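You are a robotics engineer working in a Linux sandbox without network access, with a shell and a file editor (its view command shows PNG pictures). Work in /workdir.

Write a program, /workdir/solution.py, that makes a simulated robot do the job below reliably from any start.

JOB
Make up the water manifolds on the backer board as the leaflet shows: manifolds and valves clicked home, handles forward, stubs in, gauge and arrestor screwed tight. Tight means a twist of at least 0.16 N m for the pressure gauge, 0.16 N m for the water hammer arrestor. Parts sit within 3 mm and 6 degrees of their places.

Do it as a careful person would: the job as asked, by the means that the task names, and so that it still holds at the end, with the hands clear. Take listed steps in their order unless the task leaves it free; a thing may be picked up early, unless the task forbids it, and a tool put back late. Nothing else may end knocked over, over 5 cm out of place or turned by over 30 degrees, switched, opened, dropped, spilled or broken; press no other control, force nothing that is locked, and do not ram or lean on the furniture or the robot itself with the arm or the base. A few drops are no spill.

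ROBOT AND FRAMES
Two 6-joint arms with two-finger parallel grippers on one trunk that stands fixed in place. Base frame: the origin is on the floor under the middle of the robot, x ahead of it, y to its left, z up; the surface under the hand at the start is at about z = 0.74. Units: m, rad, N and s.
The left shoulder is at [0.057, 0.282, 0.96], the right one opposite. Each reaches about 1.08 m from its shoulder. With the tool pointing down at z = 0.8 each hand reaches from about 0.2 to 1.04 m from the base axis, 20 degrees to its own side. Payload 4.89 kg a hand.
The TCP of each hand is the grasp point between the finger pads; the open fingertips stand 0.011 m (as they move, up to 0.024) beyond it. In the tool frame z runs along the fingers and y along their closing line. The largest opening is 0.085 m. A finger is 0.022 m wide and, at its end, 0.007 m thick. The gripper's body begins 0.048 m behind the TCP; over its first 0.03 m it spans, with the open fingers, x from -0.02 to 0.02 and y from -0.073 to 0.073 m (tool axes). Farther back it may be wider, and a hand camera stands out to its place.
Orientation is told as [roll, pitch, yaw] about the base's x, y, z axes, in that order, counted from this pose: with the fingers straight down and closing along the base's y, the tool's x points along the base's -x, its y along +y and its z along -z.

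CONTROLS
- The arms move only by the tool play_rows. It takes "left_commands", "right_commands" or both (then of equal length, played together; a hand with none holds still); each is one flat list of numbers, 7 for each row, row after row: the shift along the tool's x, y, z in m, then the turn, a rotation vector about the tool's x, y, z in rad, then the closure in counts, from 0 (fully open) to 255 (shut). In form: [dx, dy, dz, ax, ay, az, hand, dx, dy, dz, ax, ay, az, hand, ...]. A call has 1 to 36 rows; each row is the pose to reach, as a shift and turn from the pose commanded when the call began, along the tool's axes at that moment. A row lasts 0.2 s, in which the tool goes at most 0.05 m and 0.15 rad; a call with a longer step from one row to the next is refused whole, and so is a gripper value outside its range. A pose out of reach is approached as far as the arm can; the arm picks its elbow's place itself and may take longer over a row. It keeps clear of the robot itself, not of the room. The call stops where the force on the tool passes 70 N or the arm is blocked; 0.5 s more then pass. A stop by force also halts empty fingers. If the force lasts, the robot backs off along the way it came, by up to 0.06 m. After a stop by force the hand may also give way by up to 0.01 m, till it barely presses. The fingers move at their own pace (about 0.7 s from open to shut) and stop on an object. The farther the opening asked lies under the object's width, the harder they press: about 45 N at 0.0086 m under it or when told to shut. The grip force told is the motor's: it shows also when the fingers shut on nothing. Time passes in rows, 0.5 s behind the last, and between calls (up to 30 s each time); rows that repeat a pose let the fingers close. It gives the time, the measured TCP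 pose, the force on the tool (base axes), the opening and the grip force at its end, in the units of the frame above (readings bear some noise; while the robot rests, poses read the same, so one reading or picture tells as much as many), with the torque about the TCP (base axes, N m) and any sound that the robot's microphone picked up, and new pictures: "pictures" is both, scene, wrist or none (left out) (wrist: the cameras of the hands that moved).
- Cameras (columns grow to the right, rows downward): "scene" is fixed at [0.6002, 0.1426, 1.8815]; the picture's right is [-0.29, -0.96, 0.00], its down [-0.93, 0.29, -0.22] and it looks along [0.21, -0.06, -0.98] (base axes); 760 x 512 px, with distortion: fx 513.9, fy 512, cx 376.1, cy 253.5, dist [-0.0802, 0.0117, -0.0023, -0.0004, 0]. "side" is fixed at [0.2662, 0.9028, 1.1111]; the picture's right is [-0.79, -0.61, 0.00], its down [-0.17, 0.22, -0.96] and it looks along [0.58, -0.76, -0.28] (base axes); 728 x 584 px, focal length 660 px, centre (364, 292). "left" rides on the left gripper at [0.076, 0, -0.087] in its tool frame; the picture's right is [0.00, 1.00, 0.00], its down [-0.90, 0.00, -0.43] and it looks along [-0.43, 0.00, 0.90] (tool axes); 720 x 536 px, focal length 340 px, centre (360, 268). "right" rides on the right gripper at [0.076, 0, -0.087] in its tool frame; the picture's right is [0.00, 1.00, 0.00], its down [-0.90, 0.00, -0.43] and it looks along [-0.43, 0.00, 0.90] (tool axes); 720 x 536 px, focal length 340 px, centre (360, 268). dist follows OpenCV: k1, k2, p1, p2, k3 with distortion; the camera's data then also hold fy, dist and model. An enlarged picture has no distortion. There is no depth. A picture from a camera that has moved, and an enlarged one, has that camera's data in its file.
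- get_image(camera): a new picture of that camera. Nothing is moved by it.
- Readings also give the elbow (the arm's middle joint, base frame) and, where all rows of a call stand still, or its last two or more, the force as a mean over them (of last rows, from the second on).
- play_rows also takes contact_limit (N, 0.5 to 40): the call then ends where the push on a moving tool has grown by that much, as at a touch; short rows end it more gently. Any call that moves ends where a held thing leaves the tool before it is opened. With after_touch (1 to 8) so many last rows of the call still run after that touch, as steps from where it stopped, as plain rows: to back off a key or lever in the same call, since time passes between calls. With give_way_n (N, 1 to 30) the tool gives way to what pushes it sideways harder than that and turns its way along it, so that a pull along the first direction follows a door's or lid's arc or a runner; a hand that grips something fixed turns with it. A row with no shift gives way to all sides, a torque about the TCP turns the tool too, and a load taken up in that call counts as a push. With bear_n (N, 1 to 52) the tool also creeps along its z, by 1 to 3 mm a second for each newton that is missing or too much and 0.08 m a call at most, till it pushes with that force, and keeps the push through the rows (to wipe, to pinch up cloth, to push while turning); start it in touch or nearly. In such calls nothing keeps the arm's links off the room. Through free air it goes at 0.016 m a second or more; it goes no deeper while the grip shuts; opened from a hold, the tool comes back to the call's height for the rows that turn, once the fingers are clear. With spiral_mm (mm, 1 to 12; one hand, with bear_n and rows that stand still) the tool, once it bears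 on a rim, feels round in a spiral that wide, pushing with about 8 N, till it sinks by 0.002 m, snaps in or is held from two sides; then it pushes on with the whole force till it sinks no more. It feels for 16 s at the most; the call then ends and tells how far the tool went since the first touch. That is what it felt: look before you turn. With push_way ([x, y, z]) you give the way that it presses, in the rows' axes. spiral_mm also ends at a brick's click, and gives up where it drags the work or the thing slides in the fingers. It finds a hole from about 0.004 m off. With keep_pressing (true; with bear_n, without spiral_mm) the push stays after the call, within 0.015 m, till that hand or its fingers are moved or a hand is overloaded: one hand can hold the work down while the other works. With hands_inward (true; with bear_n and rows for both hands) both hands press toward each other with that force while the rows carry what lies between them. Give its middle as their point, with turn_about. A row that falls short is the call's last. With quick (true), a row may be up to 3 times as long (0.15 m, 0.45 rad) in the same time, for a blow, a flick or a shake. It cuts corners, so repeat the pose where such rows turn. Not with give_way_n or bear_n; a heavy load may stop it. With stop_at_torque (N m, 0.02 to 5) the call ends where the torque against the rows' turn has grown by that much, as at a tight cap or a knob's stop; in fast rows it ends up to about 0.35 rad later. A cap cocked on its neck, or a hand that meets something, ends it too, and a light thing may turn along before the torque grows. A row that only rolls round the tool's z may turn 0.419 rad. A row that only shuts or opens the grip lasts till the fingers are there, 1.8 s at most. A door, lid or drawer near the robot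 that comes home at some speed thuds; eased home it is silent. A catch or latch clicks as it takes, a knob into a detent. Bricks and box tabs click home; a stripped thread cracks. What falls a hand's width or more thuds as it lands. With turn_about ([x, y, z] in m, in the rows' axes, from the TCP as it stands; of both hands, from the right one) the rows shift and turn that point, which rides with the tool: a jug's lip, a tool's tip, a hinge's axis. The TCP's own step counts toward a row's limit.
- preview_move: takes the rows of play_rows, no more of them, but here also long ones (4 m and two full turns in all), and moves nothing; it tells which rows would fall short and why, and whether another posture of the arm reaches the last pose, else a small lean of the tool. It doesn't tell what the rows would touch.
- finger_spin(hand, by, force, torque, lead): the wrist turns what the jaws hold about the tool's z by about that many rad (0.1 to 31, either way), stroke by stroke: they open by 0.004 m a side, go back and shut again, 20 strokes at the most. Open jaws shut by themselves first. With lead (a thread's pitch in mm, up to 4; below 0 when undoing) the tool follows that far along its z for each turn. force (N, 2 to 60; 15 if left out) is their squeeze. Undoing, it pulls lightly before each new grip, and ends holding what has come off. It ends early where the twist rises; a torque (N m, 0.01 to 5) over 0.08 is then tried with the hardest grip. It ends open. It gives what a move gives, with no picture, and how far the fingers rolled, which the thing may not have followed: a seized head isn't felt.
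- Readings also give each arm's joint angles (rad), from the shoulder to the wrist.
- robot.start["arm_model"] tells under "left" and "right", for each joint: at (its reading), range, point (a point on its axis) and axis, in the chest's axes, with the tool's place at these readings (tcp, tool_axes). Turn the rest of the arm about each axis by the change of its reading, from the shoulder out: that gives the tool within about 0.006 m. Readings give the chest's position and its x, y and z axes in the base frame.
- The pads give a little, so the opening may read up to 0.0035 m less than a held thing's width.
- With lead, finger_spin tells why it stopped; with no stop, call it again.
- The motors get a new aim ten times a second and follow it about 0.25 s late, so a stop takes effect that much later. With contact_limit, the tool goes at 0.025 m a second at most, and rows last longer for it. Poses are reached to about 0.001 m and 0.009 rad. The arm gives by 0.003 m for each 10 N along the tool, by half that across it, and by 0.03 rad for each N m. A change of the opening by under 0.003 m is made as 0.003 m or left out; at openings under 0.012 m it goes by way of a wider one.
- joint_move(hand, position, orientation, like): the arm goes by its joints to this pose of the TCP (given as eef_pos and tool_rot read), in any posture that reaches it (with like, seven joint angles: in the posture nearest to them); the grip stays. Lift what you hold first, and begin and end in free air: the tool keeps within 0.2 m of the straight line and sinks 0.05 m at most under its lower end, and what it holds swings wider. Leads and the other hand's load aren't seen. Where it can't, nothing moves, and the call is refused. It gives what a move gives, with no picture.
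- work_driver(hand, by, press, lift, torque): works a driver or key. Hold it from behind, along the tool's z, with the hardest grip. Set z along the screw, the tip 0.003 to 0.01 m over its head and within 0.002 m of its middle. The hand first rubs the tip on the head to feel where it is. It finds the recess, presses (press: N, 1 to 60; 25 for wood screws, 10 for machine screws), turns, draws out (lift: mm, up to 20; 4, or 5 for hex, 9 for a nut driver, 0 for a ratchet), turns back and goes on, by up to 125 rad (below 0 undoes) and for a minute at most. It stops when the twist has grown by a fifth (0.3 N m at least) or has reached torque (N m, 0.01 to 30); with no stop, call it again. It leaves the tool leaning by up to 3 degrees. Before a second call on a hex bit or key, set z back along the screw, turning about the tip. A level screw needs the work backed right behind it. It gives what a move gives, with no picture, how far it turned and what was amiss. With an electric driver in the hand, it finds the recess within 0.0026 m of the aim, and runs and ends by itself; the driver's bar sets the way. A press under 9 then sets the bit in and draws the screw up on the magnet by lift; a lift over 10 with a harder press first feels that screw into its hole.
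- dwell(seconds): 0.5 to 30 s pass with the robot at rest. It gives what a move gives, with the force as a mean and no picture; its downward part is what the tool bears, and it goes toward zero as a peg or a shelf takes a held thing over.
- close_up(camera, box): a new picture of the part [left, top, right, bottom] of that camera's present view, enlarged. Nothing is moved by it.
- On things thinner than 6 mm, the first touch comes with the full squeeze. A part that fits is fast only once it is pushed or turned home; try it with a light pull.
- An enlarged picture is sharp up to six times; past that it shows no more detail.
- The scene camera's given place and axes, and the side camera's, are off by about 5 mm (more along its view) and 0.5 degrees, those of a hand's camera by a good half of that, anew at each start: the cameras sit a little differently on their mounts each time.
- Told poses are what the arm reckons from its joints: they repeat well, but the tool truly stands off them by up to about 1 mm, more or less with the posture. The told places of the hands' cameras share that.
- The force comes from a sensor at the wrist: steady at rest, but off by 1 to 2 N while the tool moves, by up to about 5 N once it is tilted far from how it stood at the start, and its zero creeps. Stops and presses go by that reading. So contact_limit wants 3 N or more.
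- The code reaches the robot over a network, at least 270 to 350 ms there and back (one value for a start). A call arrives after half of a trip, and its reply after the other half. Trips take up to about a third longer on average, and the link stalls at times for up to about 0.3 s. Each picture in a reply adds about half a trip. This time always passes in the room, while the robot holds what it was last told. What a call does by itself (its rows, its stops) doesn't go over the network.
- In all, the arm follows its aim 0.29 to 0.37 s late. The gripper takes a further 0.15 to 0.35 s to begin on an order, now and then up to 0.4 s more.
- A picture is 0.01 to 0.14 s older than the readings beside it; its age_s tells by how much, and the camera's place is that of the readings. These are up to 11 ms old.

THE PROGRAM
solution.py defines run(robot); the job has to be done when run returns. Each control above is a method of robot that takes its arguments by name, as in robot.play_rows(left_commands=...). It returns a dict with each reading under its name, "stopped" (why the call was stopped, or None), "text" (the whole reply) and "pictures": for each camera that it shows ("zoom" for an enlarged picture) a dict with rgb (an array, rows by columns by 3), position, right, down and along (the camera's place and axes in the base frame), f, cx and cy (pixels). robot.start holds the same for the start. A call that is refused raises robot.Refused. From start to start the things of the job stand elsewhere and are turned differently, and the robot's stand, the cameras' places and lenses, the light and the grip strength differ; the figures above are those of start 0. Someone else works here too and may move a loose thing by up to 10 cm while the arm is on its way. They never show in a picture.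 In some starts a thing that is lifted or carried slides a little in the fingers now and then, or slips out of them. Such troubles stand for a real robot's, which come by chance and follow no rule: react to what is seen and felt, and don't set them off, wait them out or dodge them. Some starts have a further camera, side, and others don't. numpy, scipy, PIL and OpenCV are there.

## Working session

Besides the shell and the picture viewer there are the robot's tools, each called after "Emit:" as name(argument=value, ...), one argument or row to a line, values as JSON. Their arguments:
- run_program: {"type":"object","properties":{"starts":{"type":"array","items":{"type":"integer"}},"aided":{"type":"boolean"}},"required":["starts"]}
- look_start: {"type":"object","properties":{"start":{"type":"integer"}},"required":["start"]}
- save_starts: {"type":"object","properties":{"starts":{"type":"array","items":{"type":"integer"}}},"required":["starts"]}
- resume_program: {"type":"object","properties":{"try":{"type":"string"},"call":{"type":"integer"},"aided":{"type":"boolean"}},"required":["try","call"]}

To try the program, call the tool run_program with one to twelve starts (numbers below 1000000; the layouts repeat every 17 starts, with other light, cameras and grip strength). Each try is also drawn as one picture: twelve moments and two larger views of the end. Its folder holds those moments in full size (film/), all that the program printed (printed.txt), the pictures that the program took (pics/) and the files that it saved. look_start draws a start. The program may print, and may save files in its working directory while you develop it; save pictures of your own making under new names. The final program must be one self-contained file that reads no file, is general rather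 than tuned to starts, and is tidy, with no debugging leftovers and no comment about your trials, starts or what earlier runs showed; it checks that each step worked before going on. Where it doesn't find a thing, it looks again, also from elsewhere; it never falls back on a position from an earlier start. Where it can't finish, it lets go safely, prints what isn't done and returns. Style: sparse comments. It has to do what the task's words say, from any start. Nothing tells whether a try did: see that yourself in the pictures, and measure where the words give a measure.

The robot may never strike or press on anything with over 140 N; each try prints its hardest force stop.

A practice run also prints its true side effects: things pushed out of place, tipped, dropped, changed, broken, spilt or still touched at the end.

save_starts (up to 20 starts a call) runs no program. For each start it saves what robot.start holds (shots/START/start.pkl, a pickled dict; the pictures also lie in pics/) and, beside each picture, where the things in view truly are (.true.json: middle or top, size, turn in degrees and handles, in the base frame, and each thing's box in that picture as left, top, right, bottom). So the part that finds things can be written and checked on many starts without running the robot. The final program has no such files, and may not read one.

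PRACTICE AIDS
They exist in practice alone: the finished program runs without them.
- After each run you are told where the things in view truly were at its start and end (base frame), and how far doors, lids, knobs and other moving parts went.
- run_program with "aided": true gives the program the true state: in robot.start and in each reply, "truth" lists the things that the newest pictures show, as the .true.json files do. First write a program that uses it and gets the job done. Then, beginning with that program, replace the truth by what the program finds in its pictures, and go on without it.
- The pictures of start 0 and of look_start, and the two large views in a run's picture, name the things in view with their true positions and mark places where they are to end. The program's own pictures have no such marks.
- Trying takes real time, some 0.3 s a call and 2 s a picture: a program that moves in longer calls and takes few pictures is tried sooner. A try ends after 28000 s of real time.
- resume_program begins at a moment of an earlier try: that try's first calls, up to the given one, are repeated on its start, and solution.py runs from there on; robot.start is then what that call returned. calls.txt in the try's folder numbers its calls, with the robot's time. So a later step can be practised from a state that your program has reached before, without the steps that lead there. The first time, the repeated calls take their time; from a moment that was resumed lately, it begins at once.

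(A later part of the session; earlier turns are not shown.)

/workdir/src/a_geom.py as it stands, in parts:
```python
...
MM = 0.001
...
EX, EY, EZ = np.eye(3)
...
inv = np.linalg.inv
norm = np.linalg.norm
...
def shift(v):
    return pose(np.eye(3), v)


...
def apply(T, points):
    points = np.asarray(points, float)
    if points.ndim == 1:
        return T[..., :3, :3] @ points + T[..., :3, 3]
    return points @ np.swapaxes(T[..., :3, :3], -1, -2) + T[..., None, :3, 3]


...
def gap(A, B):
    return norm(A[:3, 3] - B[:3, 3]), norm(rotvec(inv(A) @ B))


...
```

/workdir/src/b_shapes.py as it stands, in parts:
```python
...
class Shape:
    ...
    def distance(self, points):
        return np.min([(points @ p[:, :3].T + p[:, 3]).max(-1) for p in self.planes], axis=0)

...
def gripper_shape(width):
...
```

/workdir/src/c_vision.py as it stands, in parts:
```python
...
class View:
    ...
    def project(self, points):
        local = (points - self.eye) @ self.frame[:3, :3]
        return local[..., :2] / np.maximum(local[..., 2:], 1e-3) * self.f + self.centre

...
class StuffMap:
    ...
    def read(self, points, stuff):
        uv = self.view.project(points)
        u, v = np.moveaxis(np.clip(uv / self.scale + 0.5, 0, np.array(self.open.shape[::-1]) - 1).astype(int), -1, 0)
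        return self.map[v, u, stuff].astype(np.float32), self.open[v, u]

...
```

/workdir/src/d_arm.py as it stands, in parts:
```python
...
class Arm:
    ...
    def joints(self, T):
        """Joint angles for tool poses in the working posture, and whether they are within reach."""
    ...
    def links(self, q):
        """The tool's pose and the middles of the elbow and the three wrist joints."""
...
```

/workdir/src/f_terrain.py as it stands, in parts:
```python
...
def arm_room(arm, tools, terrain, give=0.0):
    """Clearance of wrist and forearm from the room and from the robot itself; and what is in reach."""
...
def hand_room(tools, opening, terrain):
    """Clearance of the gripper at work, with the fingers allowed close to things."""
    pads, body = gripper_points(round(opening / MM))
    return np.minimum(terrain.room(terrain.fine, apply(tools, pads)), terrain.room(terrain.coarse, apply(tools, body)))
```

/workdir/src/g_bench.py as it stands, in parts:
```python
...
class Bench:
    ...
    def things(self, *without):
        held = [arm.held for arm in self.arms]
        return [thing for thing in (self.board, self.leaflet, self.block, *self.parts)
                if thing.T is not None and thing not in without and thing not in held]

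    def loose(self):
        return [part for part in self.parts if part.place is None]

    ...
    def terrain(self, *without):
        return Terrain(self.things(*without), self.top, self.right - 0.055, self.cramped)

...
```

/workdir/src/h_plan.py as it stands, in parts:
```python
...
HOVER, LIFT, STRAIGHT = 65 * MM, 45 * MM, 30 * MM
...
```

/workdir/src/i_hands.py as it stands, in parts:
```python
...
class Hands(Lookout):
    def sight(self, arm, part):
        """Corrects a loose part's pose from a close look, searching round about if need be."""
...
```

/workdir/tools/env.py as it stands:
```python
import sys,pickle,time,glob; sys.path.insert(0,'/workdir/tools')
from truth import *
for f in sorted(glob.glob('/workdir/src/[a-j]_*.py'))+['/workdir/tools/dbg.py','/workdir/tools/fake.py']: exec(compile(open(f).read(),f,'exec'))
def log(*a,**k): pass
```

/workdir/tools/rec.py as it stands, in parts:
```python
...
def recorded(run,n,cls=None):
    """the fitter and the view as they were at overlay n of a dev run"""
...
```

```bash
cd /workdir && python - <<'E'
import cv2
a=cv2.imread('runs/028_start78/v077.jpg'); b=cv2.imread('runs/028_start78/v079.jpg'); c=cv2.imread('runs/028_start78/v078.jpg'); print(c.shape)
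c=c[400:400+536,150:150+720]
cv2.imwrite('tmp/m.png',cv2.hconcat([a,b,c]))
E
cat > tmp/y5.py <<'E'
exec(open('/workdir/tools/env.py').read()); exec(open('/workdir/tools/rec.py').read())
np.set_printoptions(precision=1,suppress=True,linewidth=220)
b,arm,v=recorded('runs/028_start78',77); b.hand_view=lambda *a:v
part=min((p for p in b.loose() if p.name=='hot valve'),key=lambda p:norm(v.project(p.middle)-v.size/2))
before=part.T; tool0=arm.tool@shift(HOVER*EZ); b.sight(arm,part); tool=part.T@inv(before)@tool0
print('tool0',tool0[:3,3]*1e3,tool0[:3,:3].round(2)*100); print('tool',tool[:3,3]*1e3,tool[:3,:3].round(2)*100, gap(tool,tool0))
print(arm.joints(np.array([tool0,tool,shift(LIFT*EZ)@tool])))
t=b.terrain(part)
for h in (0,10,20,30,45):
    T=shift(h*MM*EZ)@tool
    print(h,hand_room(T[None],.0255,t)*1e3,arm_room(arm,T[None],t)[0]*1e3)
    pts=apply(T,gripper_shape(26).skin)
    print('   ',[(x.name,round(x.shape.distance(apply(inv(x.T),pts)).min()*1e3)) for x in b.things(part) if x.shape.distance(apply(inv(x.T),pts)).min()<.03],(pts[:,2].min()-.74)*1e3)
print([p*1e3 for p in arm.links(arm.joints(tool)[0])[1]], b.arms[1].tool[:3,3], b.front)
E
OMP_NUM_THREADS=1 python tmp/y5.py; cat src/f_terrain.py
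```

```text
(1906, 1771, 3)
tool0 [542.5  80.2 769.5] [[ -2. 100.   3.]
 [ 86.   0.  50.]
 [ 50.   4. -86.]]
tool [546.   80.6 769. ] [[  7.  99. -11.]
 [ 86.  -0.  50.]
 [ 50. -13. -86.]] (np.float64(0.0035471934653818703), np.float64(0.16652446513097996))
(array([[ 0.6,  0.7,  1.7,  2.1,  2. , -0.9],
       [ 0.5,  0.7,  1.5,  1.9,  2. , -1. ],
       [ 0.5,  0.7,  1.5,  1.8,  2. , -1. ]]), array([ True,  True,  True]))
0 [0.7] [36.9]
    [('backer board', 18), ('cold manifold', 24), ('cold valve', 24)] 1.9003733836161496
10 [10.7] [36.9]
    [('backer board', 25), ('cold manifold', 26), ('cold valve', 24)] 11.90037338361616
20 [20.7] [36.9]
    [('cold manifold', 30), ('cold valve', 24)] 21.900373383616166
30 [30.7] [36.9]
    [('cold valve', 24)] 31.900373383616177
45 [45.7] [36.9]
    [('cold valve', 24)] 46.90037338361619
[array([ 307.8,  272.5, 1272.3]), array([ 561.6,  121.4, 1014.5]), array([ 493. ,    6.3, 1014.5]), array([572.5, -41. , 976.7])] [ 0.3 -0.3  1.1] 0.4410000000000001
# ---------------------------------------------------------------- obstacles

ARM_RADIUS = 0.078


class Terrain:
    """Heights of everything on the bench, with growing margins: fine, coarse, ample and wide (for the arm)."""
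    CELL, LOW, CELLS = 2 * MM, np.array([0.1, -0.9]), (700, 900)

    def __init__(self, things, top, wall, cramped=False):
        self.wall = wall
        self.fine = np.full(self.CELLS, top + 1 * MM, np.float32)
        for thing in things:
            for cells, heights in self.columns(thing):
                self.fine[cells] = np.maximum(self.fine[cells], heights)
        self.coarse = self.widened(self.fine, 1) if cramped else self.widened(self.fine, 4) + 5 * MM
        self.ample = self.widened(self.fine, 9) + 16 * MM

    def wide(self):
        spread = norm(grid(*[np.arange(-9, 10) * 4 * self.CELL] * 2, 0), axis=-1)
        ball = np.where(spread < ARM_RADIUS, np.sqrt(abs(ARM_RADIUS ** 2 - spread ** 2)), -1)
        heights = ndimage.grey_dilation(self.widened(self.fine, 2)[2::4, 2::4], structure=ball)
        return heights.repeat(4, 0).repeat(4, 1)

    @staticmethod
    def widened(heights, cells):
        return cv2.dilate(heights, np.ones((2 * cells + 1,) * 2, np.uint8))

    def columns(self, thing):
        if thing.columns is None or thing.columns[0] is not thing.T:
            patches = []
            for corners, planes in zip(thing.shape.solids, thing.shape.planes):
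                corners, planes = apply(thing.T, corners)[:, :2], planes @ inv(thing.T)
                low, high = self.cell(corners.min(0) - 4 * MM), self.cell(corners.max(0) + 4 * MM) + 1
                points = grid(*(self.LOW[k] + self.CELL * np.arange(low[k], high[k]) for k in (0, 1)), 0)
                margin = (2.5 - 1.5 * abs(planes[:, 2])) * MM
                up = np.where(abs(planes[:, 2]) < 1e-4, 1e-4, planes[:, 2])
                z = (margin - points @ planes[:, :3].T - planes[:, 3]) / up
                roof, floor = z[..., up > 0].min(-1), z[..., up < 0].max(-1)
                patches.append((np.s_[low[0]:high[0], low[1]:high[1]], np.where(roof > floor, roof, 0)))
            thing.columns = thing.T, patches
        return thing.columns[1]

    def cell(self, xy):
        return np.clip(((xy - self.LOW) / self.CELL + 0.5).astype(int), 0, np.array(self.CELLS) - 1)

    def height(self, heights, points):
        cell = self.cell(points[..., :2])
        return heights[cell[..., 0], cell[..., 1]]

    def room(self, heights, points):
        """The least clearance of each set of points."""
        return np.minimum(points[..., 2] - self.height(heights, points), points[..., 1] - self.wall).min(-1)


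@functools.cache
def gripper_points(width):
    """Points on the pads, on the linkage behind them and on the rest of the hand."""
    shape = gripper_shape(width)
    points = np.vstack([shape.corners, shape.skin, shape.edge_at])
    tip = fingertip(width * MM)

    def thinned(points, pitch):
        return points[np.sort(np.unique((points / pitch).round(), axis=0, return_index=True)[1])]
    near = np.vstack([points[points[:, 2] > tip - 0.001], points[points[:, 2] > tip - 0.036]])
    return thinned(near, 4.5 * MM), thinned(points[points[:, 2] <= tip - 0.036], 16 * MM)


def segment_distance(points, a, b):
    way = (b - a)[..., None, :]
    along = np.clip(((points - a[..., None, :]) * way).sum(-1) / (way * way).sum(-1), 0, 1)
    return norm(points - a[..., None, :] - along[..., None] * way, axis=-1).min(-1)


def arm_room(arm, tools, terrain, give=0.0):
    """Clearance of wrist and forearm from the room and from the robot itself; and what is in reach."""
    q, reachable = arm.joints(tools)
    elbow, first, second, third = arm.links(q)[1]
    aside = second - first
    forearm = [elbow + share * (first - elbow) for share in np.arange(0, 1, 0.125)]
    wrist = [first - 0.15 * aside, first + 0.5 * aside, second, (second + third) / 2, third]
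    balls = np.stack([elbow + aside, elbow + 0.5 * aside, *forearm, *wrist], axis=-2)
    hand = apply(tools, np.array([[0, 0, 0], [0, 0.06, -0.05], [0, -0.06, -0.05], [0.08, 0, -0.1], [0, 0, -0.13]]))
    everything = np.concatenate([balls[..., -len(wrist):, :], hand], axis=-2)
    parked = apply(arm.home, np.array([[0, 0, -0.02], [0, 0, -0.27]])) * [1, -1, 1]
    trunk = np.maximum(everything[..., 0] - 0.29, everything[..., 2] - 1.12).min(-1)
    own = np.min([trunk, segment_distance(hand, elbow, first) - 0.085, segment_distance(everything, *parked) - 0.17], 0)
    room = np.minimum(terrain.room(terrain.wide, balls), balls[..., 1].min(-1) - terrain.wall - 0.06)
    return np.minimum(room, own + give), reachable


def hand_room(tools, opening, terrain):
    """Clearance of the gripper at work, with the fingers allowed close to things."""
    pads, body = gripper_points(round(opening / MM))
    return np.minimum(terrain.room(terrain.fine, apply(tools, pads)), terrain.room(terrain.coarse, apply(tools, body)))
```

View /workdir/tmp/m.png

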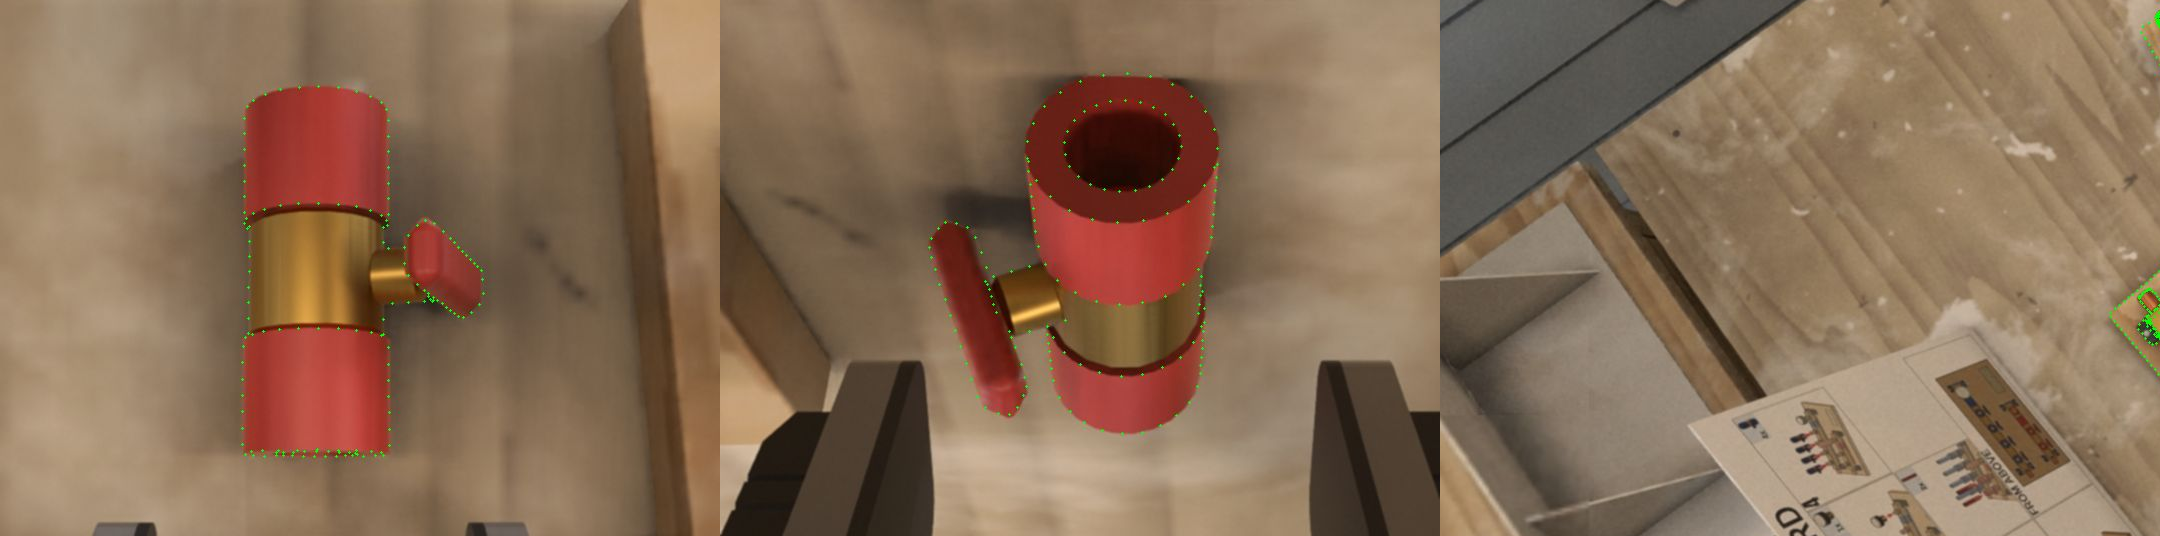

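```bash
cd /workdir && awk '($1>=1205 && $1<=1262) || ($1>=1270 && $1<=1312) || /calibrate/' runs/028_start80/printed.txt | cut -c1-150; awk '($1>=745 && $1<=925)' runs/028_start85/printed.txt | grep -v host | cut -c1-150
```

```text
46 calibrate left [751.78  32.93 740.09] [ 1.22 -3.5  -5.56] [ 0.11 -0.    0.08] [0.88 0.89 0.9  0.91 0.89] 
73 calibrate right [751.21  32.22 740.  ] [-4.53 -0.09 -9.58] [0.16 0.13 0.22] [0.9  0.88 0.89 0.88 0.89] 
1206 sight cold stub 0.9928 [-1.44  1.02 -0.12] 0.2559 [109]
1215 grip 15.5 [0.07 0.32 0.2 ] 
1223 host assembly 0.7639 [-0.9  -1.82 -0.22] [-0.01 -0.03 -0.03] [110]
1223 in hand cold stub 0.9932 [-0.86  0.45  0.95] [ 0.1   0.36 -0.03] [111]
1223 host cold valve 0.7955 [ 0.05  0.28 -0.01] [0.   0.   0.04] [112]
1227 in hand cold stub 0.9465 [-0.88  0.03  0.45] [-0.11 -1.    0.03] [113]
1227 host cold valve 0.7821 [ 0.2   0.39 -0.  ] [0.   0.   0.01] [114]
1229 over [ 0.04 -0.1  27.91] 
1235 entered [-0.17 -0.19 19.71] [-0.8  -0.95 12.29] 
1247 spiral [ 2.13  2.11 -0.99] [-0.34 -0.63  6.2 ] 
1253 SEATED cold stub 0.9922 [ 1.32  2.26 -1.42] [ 0.12 -0.48  0.  ] [115]
1253 move cold stub right 0.6734 15.13 [ 748.9  -244.75  796.98] final 
1262 sight cold stub 0.9843 [-1.44  0.31 -0.1 ] 0.2975 [116]
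1270 grip 15.5 [ 0.33  0.46 -0.22] 
1278 host assembly 0.7874 [-0.14  0.63 -0.53] [ 0.01 -0.03  0.  ] [117]
1278 in hand cold stub 0.976 [-1.1  -0.21  0.76] [-0.23  0.28  0.06] [118]
1278 host cold valve 0.7449 [ 0.14 -0.15 -0.01] [ 0.    0.   -0.03] [119]
1282 in hand cold stub 0.9232 [-0.71  0.02  0.41] [ 0.06 -0.65 -0.01] [120]
1282 host cold valve 0.7293 [ 0.11 -0.22 -0.01] [0. 0. 0.] [121]
1284 over [-0.02  0.08 27.76] 
1290 entered [-0.22  0.48 19.76] [-0.83 -0.2  12.2 ] 
1300 spiral [-0.03  2.59 -0.84] [0.61 0.02 6.35] 
1306 SEATED cold stub 0.9874 [ 1.27  2.26 -1.58] [-0.23 -1.55 -0.  ] [122]
1306 move cold stub right 0.1979 0.4912 [ 703.   -359.31  796.99] final 
750 SETBACK the cold valve slipped out 
754 spot cold valve 1 ([762.54 451.02 753.66] 0.882) 
754 survey ['cold valve'] [] [54]
754 move cold valve left 5.555 29.74 [765.76 456.53 757.6 ] [733.06 523.24 772.05] 
770 sight cold valve 0.9022 [ 0.15 -1.44 -3.23] 10.75 [55]
770 move cold valve left 5.743 31.18 [765.91 455.1  754.37] [733.06 523.24 772.05] 
776 sight cold valve 0.9217 [ 0.18 -0.16 -0.08] 0.1064 [56]
784 grip 25.2 [-1.26 -0.2  -0.12] 
794 in hand cold valve 0.8534 [ 0.37 -0.16 -1.41] [ 1.03 -1.22  0.85] [57]
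801 stand -0.06444 
806 sight cold valve 0.8899 [0.4  0.19 0.2 ] 0.5519 [58]
806 move cold valve left 0.2059 0.04954 [735.4  516.19 772.25] final 
812 sight cold valve 0.8798 [-0.48 -0.02  0.12] 0.6444 [59]
821 grip 24.9 [ 0.59 -1.03 -0.03] 
830 in hand cold valve 0.8802 [-0.17  0.2  -0.17] [ 0.71 -0.01 -1.68] [61]
834 in hand cold valve 0.8442 [ 0.02 -0.07 -0.19] [ 0.02 -0.01 -0.86] [63]
836 over [ 0.3  -0.03 28.15] 
845 entered [ 0.4  -0.03  0.55] [-2.57  1.18 12.05] 
856 SETBACK the cold valve was upside down 
870 stand 0.6052 
875 sight cold valve 0.8728 [1.57 1.29 0.21] 2.458 [65]
880 survey [] [] [66]
880 move cold valve left 5.975 31.05 [810.28 302.75 754.51] [818.75 309.5  772.05] 
892 sight cold valve 0.8833 [-0.67 -0.78  0.02] 0.6343 [67]
901 grip 26.7 [-0.06 -0.89  0.76] 
910 in hand cold valve 0.8443 [-0.49  0.07 -0.96] [-1.49 -1.02 -1.51] [68]
916 stand -0.1278 
922 sight cold valve 0.842 [0.59 1.02 0.2 ] 0.6884 [69]
922 move cold valve left 0.1538 0.01535 [815.59 317.02 772.25] final 
```

Emit:
run_program(
  starts=[86,87,88,89,90,91,92,93],
)

```text
start 86: the program ran to its end; ended at 1575 s after 646 calls; force stops 0; side effects: none; picture: runs/029_start86/film.png
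truly, at the start (base frame, m): backer board middle [0.73, 0.052, 0.76], turned -84.0 degrees; pipe stub middle [0.615, -0.225, 0.797], turned 171.0 degrees; pipe stub middle [0.661, -0.287, 0.797], turned 171.0 degrees; pipe stub middle [0.599, -0.334, 0.797], turned 171.0 degrees; pipe stub middle [0.669, -0.233, 0.797], turned 171.0 degrees; pipe stub middle [0.607, -0.279, 0.797], turned 171.0 degrees; pipe stub middle [0.652, -0.342, 0.797], turned 171.0 degrees; cold manifold middle [0.936, 0.047, 0.768], turned -83.0 degrees; cold shutoff valve middle [0.704, 0.329, 0.755], turned 117.0 degrees; cold shutoff valve middle [0.573, 0.324, 0.755], turned -168.0 degrees; cold shutoff valve middle [0.895, 0.282, 0.755], turned -158.0 degrees; cold shutoff valve middle [0.889, 0.553, 0.755], turned -124.0 degrees; pressure gauge middle [1.005, 0.391, 0.761], turned 37.0 degrees; hot manifold middle [0.92, -0.281, 0.753], turned 48.0 degrees; hot shutoff valve middle [0.819, 0.384, 0.755], turned -129.0 degrees; hot shutoff valve middle [0.809, 0.458, 0.755], turned -93.0 degrees
truly, at the end (base frame, m): backer board middle [0.729, 0.056, 0.76], turned -85.0 degrees; pipe stub middle [0.768, 0.175, 0.889], turned -154.0 degrees; pipe stub middle [0.783, 0.011, 0.889], turned -172.0 degrees; pipe stub middle [0.778, 0.066, 0.889], turned -158.0 degrees; pipe stub middle [0.773, 0.12, 0.889], turned -166.0 degrees; pipe stub middle [0.668, 0.165, 0.889], turned -161.0 degrees; pipe stub middle [0.674, 0.111, 0.889], turned -146.0 degrees; cold manifold middle [0.778, 0.071, 0.794], turned -85.0 degrees; cold shutoff valve middle [0.761, 0.174, 0.833], turned -85.0 degrees; cold shutoff valve middle [0.766, 0.12, 0.833], turned -85.0 degrees; cold shutoff valve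 middle [0.771, 0.065, 0.833], turned -85.0 degrees; cold shutoff valve middle [0.776, 0.01, 0.833], turned -85.0 degrees; pressure gauge middle [0.791, -0.064, 0.822], turned -18.0 degrees; hot manifold middle [0.673, 0.117, 0.794], turned -85.0 degrees; hot shutoff valve middle [0.661, 0.165, 0.833], turned -85.0 degrees; hot shutoff valve middle [0.666, 0.11, 0.833], turned -85.0 degrees
2 SEATED cold stub 0.9991 [ 1.93  1.52 -0.72] [-0.11 -0.45  0.  ] [168]
1565 SEATED cold stub 0.9943 [ 3.17  1.39 -0.9 ] [-0.2  -0.67 -0.  ] [169]
1568 SEATED hot stub 0.9891 [ 0.7 -0.9 -0.2] [-0.38 -1.06  0.  ] [170]
1570 SEATED hot stub 0.9893 [ 1.05  0.21 -0.04] [-0.46 -0.99  0.  ] [171]
Done.
                                                                                                                                                                                                                                                                                                                                                                                                                                                                                                                                                                                                                                                                                                                                                                                                                                                                                                                                                                                                                                                                                                                                                                                                                                                                                                                                                                                                                                                                                                                                                                                                                                                                                                                                                                            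                                                                                                                                                                                                                                                                                                                                                                                                                                                                                                            .

start 87: the program ran to its end; ended at 1534 s after 630 calls; force stops 0; side effects: none; picture: runs/029_start87/film.png
truly, at the start (base frame, m): backer board middle [0.657, 0.025, 0.76], turned -90.0 degrees; pipe stub middle [0.567, -0.239, 0.797], turned 158.0 degrees; pipe stub middle [0.596, -0.31, 0.797], turned 158.0 degrees; pipe stub middle [0.526, -0.34, 0.797], turned 158.0 degrees; pipe stub middle [0.617, -0.259, 0.797], turned 158.0 degrees; pipe stub middle [0.546, -0.289, 0.797], turned 158.0 degrees; pipe stub middle [0.575, -0.361, 0.797], turned 158.0 degrees; cold manifold middle [0.837, 0.046, 0.768], turned -77.0 degrees; cold shutoff valve middle [0.69, 0.366, 0.755], turned 5.0 degrees; cold shutoff valve middle [0.762, 0.459, 0.755], turned -40.0 degrees; cold shutoff valve middle [0.501, 0.25, 0.755], turned -133.0 degrees; cold shutoff valve middle [0.653, 0.45, 0.755], turned 67.0 degrees; pressure gauge middle [0.768, 0.292, 0.761], turned 29.0 degrees; hot manifold middle [0.743, -0.385, 0.753], turned 80.0 degrees; hot shutoff valve middle [0.581, 0.555, 0.755], turned -138.0 degrees; hot shutoff valve middle [0.555, 0.366, 0.755], turned -169.0 degrees
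truly, at the end (base frame, m): backer board middle [0.657, 0.027, 0.76], turned -90.0 degrees; pipe stub middle [0.707, 0.086, 0.889], turned -173.0 degrees; pipe stub middle [0.706, 0.031, 0.889], turned -176.0 degrees; pipe stub middle [0.706, -0.024, 0.889], turned 178.0 degrees; pipe stub middle [0.707, 0.141, 0.889], turned -167.0 degrees; pipe stub middle [0.607, 0.087, 0.889], turned -172.0 degrees; pipe stub middle [0.607, 0.141, 0.889], turned -164.0 degrees; cold manifold middle [0.707, 0.037, 0.794], turned -90.0 degrees; cold shutoff valve middle [0.7, 0.086, 0.833], turned -90.0 degrees; cold shutoff valve middle [0.7, 0.142, 0.833], turned -91.0 degrees; cold shutoff valve middle [0.699, -0.024, 0.833], turned -90.0 degrees; cold shutoff valve middle [0.699, 0.031, 0.833], turned -90.0 degrees; pressure gauge middle [0.706, -0.099, 0.822], turned -23.0 degrees; hot manifold middle [0.607, 0.093, 0.794], turned -90.0 degrees; hot shutoff valve middle [0.6, 0.087, 0.833], turned -90.0 degrees; hot shutoff valve middle [0.6, 0.142, 0.833], turned -90.0 degrees
SEATED cold stub 0.9927 [ 1.06 -0.61 -0.82] [-0.27 -0.75  0.  ] [160]
1520 SEATED cold stub 0.997 [ 0.85  0.34 -1.28] [ 0.49 -0.81 -0.  ] [161]
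1528 SEATED hot stub 0.9947 [ 1.01 -0.58 -0.45] [-0.24 -0.88  0.  ] [162]
1530 SEATED hot stub 0.9947 [ 0.75 -0.45 -0.26] [-0.4  -0.87 -0.  ] [163]
Done.
                                                                                                                                                                                                                                                                                                                                                                                                                                                                                                                                                                                                                                                                                                                                                                                                                                                                                                                                                                                                                                                                                                                                                                                                                                                                                                                                                                                                                                                                                                                                                                                                                                                                                                                                                                                                                                                                                                                                                                                                                                                                                                                                                                                                                                                                                        .

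start 88: the program ran to its end; ended at 1668 s after 658 calls; force stops 0; side effects: none; picture: runs/029_start88/film.png
truly, at the start (base frame, m): backer board middle [0.762, -0.016, 0.76], turned -94.0 degrees; pipe stub middle [0.818, -0.295, 0.797], turned -173.0 degrees; pipe stub middle [0.878, -0.344, 0.797], turned -173.0 degrees; pipe stub middle [0.83, -0.404, 0.797], turned -173.0 degrees; pipe stub middle [0.871, -0.289, 0.797], turned -173.0 degrees; pipe stub middle [0.824, -0.35, 0.797], turned -173.0 degrees; pipe stub middle [0.884, -0.398, 0.797], turned -173.0 degrees; cold manifold middle [0.954, -0.035, 0.768], turned -74.0 degrees; cold shutoff valve middle [0.646, 0.417, 0.755], turned -151.0 degrees; cold shutoff valve middle [0.78, 0.282, 0.755], turned -61.0 degrees; cold shutoff valve middle [0.62, 0.305, 0.755], turned -63.0 degrees; cold shutoff valve middle [0.915, 0.34, 0.755], turned 138.0 degrees; pressure gauge middle [0.754, 0.389, 0.761], turned -91.0 degrees; hot manifold middle [1.001, -0.382, 0.753], turned 69.0 degrees; hot shutoff valve middle [0.815, 0.502, 0.755], turned 158.0 degrees; hot shutoff valve middle [0.938, 0.21, 0.755], turned -27.0 degrees
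truly, at the end (base frame, m): backer board middle [0.761, -0.016, 0.76], turned -95.0 degrees; pipe stub middle [0.811, -0.015, 0.889], turned -150.0 degrees; pipe stub middle [0.816, 0.04, 0.889], turned -127.0 degrees; pipe stub middle [0.806, -0.07, 0.889], turned -160.0 degrees; pipe stub middle [0.82, 0.094, 0.889], turned -147.0 degrees; pipe stub middle [0.721, 0.103, 0.889], turned -141.0 degrees; pipe stub middle [0.717, 0.048, 0.889], turned -142.0 degrees; cold manifold middle [0.812, -0.009, 0.794], turned -95.0 degrees; cold shutoff valve middle [0.804, -0.015, 0.833], turned -95.0 degrees; cold shutoff valve middle [0.799, -0.069, 0.833], turned -95.0 degrees; cold shutoff valve middle [0.814, 0.095, 0.833], turned -95.0 degrees; cold shutoff valve middle [0.809, 0.04, 0.833], turned -95.0 degrees; pressure gauge middle [0.8, -0.145, 0.822], turned -162.0 degrees; hot manifold middle [0.717, 0.054, 0.794], turned -95.0 degrees; hot shutoff valve middle [0.714, 0.104, 0.833], turned -95.0 degrees; hot shutoff valve middle [0.709, 0.049, 0.833], turned -95.0 degrees
EATED cold stub 0.9987 [ 0.28  0.31 -1.  ] [ 0.43 -0.57 -0.  ] [170]
1653 SEATED cold stub 0.9928 [ 0.3   0.51 -1.06] [ 0.51 -0.76  0.  ] [171]
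1662 SEATED hot stub 0.9893 [ 0.24  0.11 -0.08] [-0.02 -0.21  0.  ] [172]
1664 SEATED hot stub 0.9893 [ 0.33 -0.12 -0.46] [-0.07 -0.2   0.  ] [173]
Done.
                                                                                                                                                                                                                                                                                                                                                                                                                                                                                                                                                                                                                                                                                                                                                                                                                                                                                                                                                                                                                                                                                                                                                                                                                                                                                                                                                                                                                                                                                                                                                                                                                                                                                                                                                                                                                                                                                                                                                                                                                                                                                                                                                                                                                                                                                        .

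start 89: the program ran to its end; ended at 1583 s after 641 calls; force stops 0; side effects: none; picture: runs/029_start89/film.png
truly, at the start (base frame, m): backer board middle [0.745, -0.05, 0.76], turned -90.0 degrees; pipe stub middle [0.654, -0.334, 0.797], turned 172.0 degrees; pipe stub middle [0.7, -0.396, 0.797], turned 172.0 degrees; pipe stub middle [0.639, -0.443, 0.797], turned 172.0 degrees; pipe stub middle [0.708, -0.342, 0.797], turned 172.0 degrees; pipe stub middle [0.646, -0.388, 0.797], turned 172.0 degrees; pipe stub middle [0.692, -0.45, 0.797], turned 172.0 degrees; cold manifold middle [0.914, -0.079, 0.768], turned 97.0 degrees; cold shutoff valve middle [0.979, 0.253, 0.755], turned 177.0 degrees; cold shutoff valve middle [0.602, 0.297, 0.755], turned -58.0 degrees; cold shutoff valve middle [0.708, 0.339, 0.755], turned -63.0 degrees; cold shutoff valve middle [0.758, 0.43, 0.755], turned 135.0 degrees; pressure gauge middle [0.712, 0.186, 0.761], turned -60.0 degrees; hot manifold middle [0.884, -0.357, 0.753], turned 155.0 degrees; hot shutoff valve middle [0.618, 0.204, 0.755], turned 140.0 degrees; hot shutoff valve middle [0.904, 0.149, 0.755], turned 169.0 degrees
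truly, at the end (base frame, m): backer board middle [0.745, -0.05, 0.76], turned -90.0 degrees; pipe stub middle [0.794, -0.1, 0.889], turned -162.0 degrees; pipe stub middle [0.795, 0.065, 0.889], turned -148.0 degrees; pipe stub middle [0.794, 0.01, 0.889], turned -153.0 degrees; pipe stub middle [0.795, -0.046, 0.889], turned -177.0 degrees; pipe stub middle [0.695, 0.01, 0.889], turned -149.0 degrees; pipe stub middle [0.694, 0.065, 0.889], turned -135.0 degrees; cold manifold middle [0.795, -0.039, 0.794], turned -90.0 degrees; cold shutoff valve middle [0.787, -0.1, 0.833], turned -90.0 degrees; cold shutoff valve middle [0.788, 0.065, 0.833], turned -90.0 degrees; cold shutoff valve middle [0.787, 0.01, 0.833], turned -90.0 degrees; cold shutoff valve middle [0.787, -0.045, 0.833], turned -90.0 degrees; pressure gauge middle [0.794, -0.175, 0.822], turned -93.0 degrees; hot manifold middle [0.695, 0.016, 0.794], turned -90.0 degrees; hot shutoff valve middle [0.688, 0.065, 0.833], turned -90.0 degrees; hot shutoff valve middle [0.688, 0.01, 0.833], turned -90.0 degrees
 [163]
1566 SEATED cold stub 0.9933 [ 1.39  0.28 -1.14] [ 0.48 -0.66  0.  ] [164]
1568 SEATED cold stub 0.9926 [ 0.85  0.96 -1.22] [ 0.46 -0.74 -0.  ] [165]
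1576 SEATED hot stub 1 [ 0.73 -1.07 -0.1 ] [-0.09 -0.57  0.  ] [166]
1578 SEATED hot stub 1 [ 1.56 -0.65  0.1 ] [-0.  -0.2  0. ] [167]
Done.
                                                                                                                                                                                                                                                                                                                                                                                                                                                                                                                                                                                                                                                                                                                                                                                                                                                                                                                                                                                                                                                                                                                                                                                                                                                                                                                                                                                                                                                                                                                                                                                                                                                                                                                                                                                                                                                                                                                                                                                                                                                                                                                                                                                                                                                                                        .

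start 90: the program ran to its end; ended at 1513 s after 597 calls; force stops 0; side effects: none; picture: runs/029_start90/film.png
truly, at the start (base frame, m): backer board middle [0.696, 0.043, 0.76], turned -90.0 degrees; pipe stub middle [0.574, -0.227, 0.797], turned 165.0 degrees; pipe stub middle [0.612, -0.294, 0.797], turned 165.0 degrees; pipe stub middle [0.546, -0.333, 0.797], turned 165.0 degrees; pipe stub middle [0.626, -0.241, 0.797], turned 165.0 degrees; pipe stub middle [0.56, -0.28, 0.797], turned 165.0 degrees; pipe stub middle [0.598, -0.347, 0.797], turned 165.0 degrees; cold manifold middle [0.831, 0.079, 0.768], turned 87.0 degrees; cold shutoff valve middle [0.682, 0.487, 0.755], turned -15.0 degrees; cold shutoff valve middle [0.646, 0.365, 0.755], turned 136.0 degrees; cold shutoff valve middle [0.547, 0.134, 0.755], turned 102.0 degrees; cold shutoff valve middle [0.544, 0.265, 0.755], turned 155.0 degrees; pressure gauge middle [0.914, 0.089, 0.761], turned -175.0 degrees; hot manifold middle [0.999, -0.341, 0.753], turned 41.0 degrees; hot shutoff valve middle [0.782, 0.325, 0.755], turned -40.0 degrees; hot shutoff valve middle [0.916, 0.222, 0.755], turned 176.0 degrees
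truly, at the end (base frame, m): backer board middle [0.694, 0.045, 0.76], turned -90.0 degrees; pipe stub middle [0.744, 0.05, 0.889], turned -166.0 degrees; pipe stub middle [0.744, 0.105, 0.889], turned -168.0 degrees; pipe stub middle [0.744, -0.005, 0.889], turned -180.0 degrees; pipe stub middle [0.744, 0.16, 0.889], turned -169.0 degrees; pipe stub middle [0.644, 0.105, 0.889], turned -169.0 degrees; pipe stub middle [0.645, 0.16, 0.889], turned -162.0 degrees; cold manifold middle [0.744, 0.056, 0.794], turned -90.0 degrees; cold shutoff valve middle [0.737, 0.05, 0.833], turned -90.0 degrees; cold shutoff valve middle [0.737, 0.105, 0.833], turned -91.0 degrees; cold shutoff valve middle [0.737, -0.005, 0.833], turned -90.0 degrees; cold shutoff valve middle [0.737, 0.16, 0.833], turned -91.0 degrees; pressure gauge middle [0.744, -0.08, 0.822], turned 156.0 degrees; hot manifold middle [0.645, 0.111, 0.794], turned -90.0 degrees; hot shutoff valve middle [0.637, 0.16, 0.833], turned -91.0 degrees; hot shutoff valve middle [0.637, 0.105, 0.833], turned -90.0 degrees
EATED cold stub 0.9932 [ 0.39 -1.11 -0.98] [-0.33 -0.58  0.  ] [159]
1498 SEATED cold stub 0.9919 [ 0.67  0.52 -1.34] [ 0.48 -0.88  0.  ] [160]
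1506 SEATED hot stub 0.9893 [ 0.79 -1.24 -0.29] [-0.53 -1.02  0.  ] [161]
1509 SEATED hot stub 0.9947 [ 0.4  -0.78 -0.15] [-0.09 -0.92  0.  ] [162]
Done.
                                                                                                                                                                                                                                                                                                                                                                                                                                                                                                                                                                                                                                                                                                                                                                                                                                                                                                                                                                                                                                                                                                                                                                                                                                                                                                                                                                                                                                                                                                                                                                                                                                                                                                                                                                                                                                                                                                                                                                                                                                                                                                                                                                                                                                                                                        .

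start 91: the program ran to its end; ended at 1597 s after 646 calls; force stops 0; side effects: none; picture: runs/029_start91/film.png
truly, at the start (base frame, m): backer board middle [0.725, -0.061, 0.76], turned -87.0 degrees; pipe stub middle [0.652, -0.344, 0.797], turned -156.0 degrees; pipe stub middle [0.723, -0.372, 0.797], turned -156.0 degrees; pipe stub middle [0.696, -0.444, 0.797], turned -156.0 degrees; pipe stub middle [0.701, -0.322, 0.797], turned -156.0 degrees; pipe stub middle [0.674, -0.394, 0.797], turned -156.0 degrees; pipe stub middle [0.746, -0.422, 0.797], turned -156.0 degrees; cold manifold middle [0.896, -0.015, 0.768], turned 77.0 degrees; cold shutoff valve middle [0.526, -0.025, 0.755], turned 169.0 degrees; cold shutoff valve middle [0.553, 0.094, 0.755], turned 80.0 degrees; cold shutoff valve middle [0.855, 0.198, 0.755], turned 68.0 degrees; cold shutoff valve middle [0.683, 0.334, 0.755], turned 24.0 degrees; pressure gauge middle [0.754, 0.194, 0.761], turned -144.0 degrees; hot manifold middle [0.92, -0.386, 0.753], turned 21.0 degrees; hot shutoff valve middle [0.865, 0.427, 0.755], turned -80.0 degrees; hot shutoff valve middle [0.572, 0.293, 0.755], turned 13.0 degrees
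truly, at the end (base frame, m): backer board middle [0.725, -0.06, 0.76], turned -87.0 degrees; pipe stub middle [0.778, -0.108, 0.889], turned -137.0 degrees; pipe stub middle [0.769, 0.057, 0.889], turned -137.0 degrees; pipe stub middle [0.775, -0.053, 0.889], turned -128.0 degrees; pipe stub middle [0.772, 0.002, 0.889], turned -143.0 degrees; pipe stub middle [0.67, 0.052, 0.889], turned -106.0 degrees; pipe stub middle [0.672, -0.003, 0.889], turned -131.0 degrees; cold manifold middle [0.774, -0.047, 0.794], turned -87.0 degrees; cold shutoff valve middle [0.767, -0.053, 0.833], turned -87.0 degrees; cold shutoff valve middle [0.77, -0.108, 0.833], turned -87.0 degrees; cold shutoff valve middle [0.765, 0.002, 0.833], turned -87.0 degrees; cold shutoff valve middle [0.762, 0.057, 0.833], turned -87.0 degrees; pressure gauge middle [0.781, -0.183, 0.822], turned 85.0 degrees; hot manifold middle [0.672, 0.003, 0.794], turned -87.0 degrees; hot shutoff valve middle [0.665, -0.003, 0.833], turned -87.0 degrees; hot shutoff valve middle [0.662, 0.052, 0.833], turned -88.0 degrees
EATED cold stub 0.9984 [ 1.08 -0.15 -0.99] [ 0.46 -0.93  0.  ] [166]
1577 SEATED cold stub 0.9974 [ 1.89  0.69 -1.52] [ 0.69 -1.23  0.  ] [167]
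1585 SEATED hot stub 0.9947 [ 0.91 -0.23 -0.44] [-0.59 -1.   -0.  ] [168]
1592 SEATED hot stub 0.9947 [-0.06 -0.13 -0.23] [-0.06 -0.47  0.  ] [169]
Done.
                                                                                                                                                                                                                                                                                                                                                                                                                                                                                                                                                                                                                                                                                                                                                                                                                                                                                                                                                                                                                                                                                                                                                                                                                                                                                                                                                                                                                                                                                                                                                                                                                                                                                                                                                                                                                                                                                                                                                                                                                                                                                                                                                                                                                                                                                        .

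start 92: the program ran to its end; ended at 1712 s after 671 calls; force stops 0; side effects: none; picture: runs/029_start92/film.png
truly, at the start (base frame, m): backer board middle [0.65, -0.053, 0.76], turned -89.0 degrees; pipe stub middle [0.619, -0.356, 0.797], turned 179.0 degrees; pipe stub middle [0.672, -0.412, 0.797], turned 179.0 degrees; pipe stub middle [0.618, -0.466, 0.797], turned 179.0 degrees; pipe stub middle [0.673, -0.357, 0.797], turned 179.0 degrees; pipe stub middle [0.618, -0.411, 0.797], turned 179.0 degrees; pipe stub middle [0.672, -0.467, 0.797], turned 179.0 degrees; cold manifold middle [0.816, 0.011, 0.768], turned 91.0 degrees; cold shutoff valve middle [0.485, 0.029, 0.755], turned -107.0 degrees; cold shutoff valve middle [0.513, 0.332, 0.755], turned 143.0 degrees; cold shutoff valve middle [0.679, 0.223, 0.755], turned 149.0 degrees; cold shutoff valve middle [0.843, 0.372, 0.755], turned -143.0 degrees; pressure gauge middle [0.798, 0.271, 0.761], turned 9.0 degrees; hot manifold middle [0.76, -0.44, 0.753], turned -94.0 degrees; hot shutoff valve middle [0.694, 0.37, 0.755], turned -88.0 degrees; hot shutoff valve middle [0.894, 0.173, 0.755], turned -97.0 degrees
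truly, at the end (base frame, m): backer board middle [0.649, -0.051, 0.76], turned -89.0 degrees; pipe stub middle [0.697, 0.01, 0.889], turned -136.0 degrees; pipe stub middle [0.696, 0.065, 0.889], turned -141.0 degrees; pipe stub middle [0.699, -0.045, 0.889], turned -152.0 degrees; pipe stub middle [0.699, -0.1, 0.889], turned -155.0 degrees; pipe stub middle [0.596, 0.063, 0.889], turned -132.0 degrees; pipe stub middle [0.598, 0.008, 0.889], turned -139.0 degrees; cold manifold middle [0.698, -0.039, 0.794], turned -89.0 degrees; cold shutoff valve middle [0.691, -0.045, 0.833], turned -89.0 degrees; cold shutoff valve middle [0.692, -0.1, 0.833], turned -89.0 degrees; cold shutoff valve middle [0.69, 0.01, 0.833], turned -89.0 degrees; cold shutoff valve middle [0.689, 0.065, 0.833], turned -89.0 degrees; pressure gauge middle [0.701, -0.175, 0.822], turned -51.0 degrees; hot manifold middle [0.597, 0.014, 0.794], turned -89.0 degrees; hot shutoff valve middle [0.589, 0.063, 0.833], turned -89.0 degrees; hot shutoff valve middle [0.59, 0.008, 0.833], turned -89.0 degrees
EATED cold stub 0.9832 [ 1.19  0.79 -1.08] [ 0.72 -0.82  0.  ] [170]
1698 SEATED cold stub 0.9942 [ 0.81  0.9  -1.35] [ 0.74 -0.96  0.  ] [171]
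1705 SEATED hot stub 0.9947 [ 0.61 -1.02  0.01] [-0.33 -0.79  0.  ] [172]
1708 SEATED hot stub 0.9947 [ 1.86 -1.6  -0.5 ] [-0.57 -0.47 -0.  ] [173]
Done.
                                                                                                                                                                                                                                                                                                                                                                                                                                                                                                                                                                                                                                                                                                                                                                                                                                                                                                                                                                                                                                                                                                                                                                                                                                                                                                                                                                                                                                                                                                                                                                                                                                                                                                                                                                                                                                                                                                                                                                                                                                                                                                                                                                                                                                                                                        .

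start 93: the program ran to its end; ended at 1513 s after 615 calls; force stops 0; side effects: none; picture: runs/029_start93/film.png
truly, at the start (base frame, m): backer board middle [0.622, 0.079, 0.76], turned -92.0 degrees; pipe stub middle [0.572, -0.208, 0.797], turned -159.0 degrees; pipe stub middle [0.642, -0.241, 0.797], turned -159.0 degrees; pipe stub middle [0.611, -0.311, 0.797], turned -159.0 degrees; pipe stub middle [0.623, -0.189, 0.797], turned -159.0 degrees; pipe stub middle [0.591, -0.26, 0.797], turned -159.0 degrees; pipe stub middle [0.661, -0.292, 0.797], turned -159.0 degrees; cold manifold middle [0.817, 0.064, 0.768], turned 74.0 degrees; cold shutoff valve middle [0.566, 0.436, 0.755], turned -95.0 degrees; cold shutoff valve middle [0.564, 0.358, 0.755], turned -160.0 degrees; cold shutoff valve middle [0.786, 0.581, 0.755], turned -27.0 degrees; cold shutoff valve middle [0.647, 0.604, 0.755], turned -97.0 degrees; pressure gauge middle [0.884, 0.347, 0.761], turned -52.0 degrees; hot manifold middle [0.841, -0.31, 0.753], turned -97.0 degrees; hot shutoff valve middle [0.689, 0.331, 0.755], turned 33.0 degrees; hot shutoff valve middle [0.703, 0.431, 0.755], turned -23.0 degrees
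truly, at the end (base frame, m): backer board middle [0.622, 0.081, 0.76], turned -93.0 degrees; pipe stub middle [0.669, 0.029, 0.889], turned -146.0 degrees; pipe stub middle [0.671, 0.084, 0.889], turned -133.0 degrees; pipe stub middle [0.674, 0.139, 0.889], turned -130.0 degrees; pipe stub middle [0.676, 0.194, 0.889], turned -126.0 degrees; pipe stub middle [0.574, 0.143, 0.889], turned -123.0 degrees; pipe stub middle [0.576, 0.198, 0.889], turned -125.0 degrees; cold manifold middle [0.672, 0.09, 0.794], turned -93.0 degrees; cold shutoff valve middle [0.664, 0.084, 0.833], turned -92.0 degrees; cold shutoff valve middle [0.662, 0.029, 0.833], turned -93.0 degrees; cold shutoff valve middle [0.669, 0.194, 0.833], turned -92.0 degrees; cold shutoff valve middle [0.667, 0.139, 0.833], turned -92.0 degrees; pressure gauge middle [0.666, -0.046, 0.822], turned -102.0 degrees; hot manifold middle [0.575, 0.149, 0.794], turned -93.0 degrees; hot shutoff valve middle [0.567, 0.144, 0.833], turned -93.0 degrees; hot shutoff valve middle [0.569, 0.199, 0.833], turned -93.0 degrees
EATED cold stub 0.9885 [ 2.32 -1.3  -1.19] [-0.19 -0.85  0.  ] [161]
1504 SEATED cold stub 0.9891 [ 2.9  -1.14 -1.09] [-0.24 -0.82 -0.  ] [162]
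1507 SEATED hot stub 0.9839 [ 0.71 -1.86 -0.24] [-0.26 -1.14 -0.  ] [163]
1510 SEATED hot stub 0.9947 [ 0.97 -1.74 -0.41] [-0.09 -1.13 -0.  ] [164]
Done.
                                                                                                                                                                                                                                                                                                                                                                                                                                                                                                                                                                                                                                                                                                                                                                                                                                                                                                                                                                                                                                                                                                                                                                                                                                                                                                                                                                                                                                                                                                                                                                                                                                                                                                                                                                                                                                                                                                                                                                                                                                                                                                                                                                                                                                                                                        .
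```

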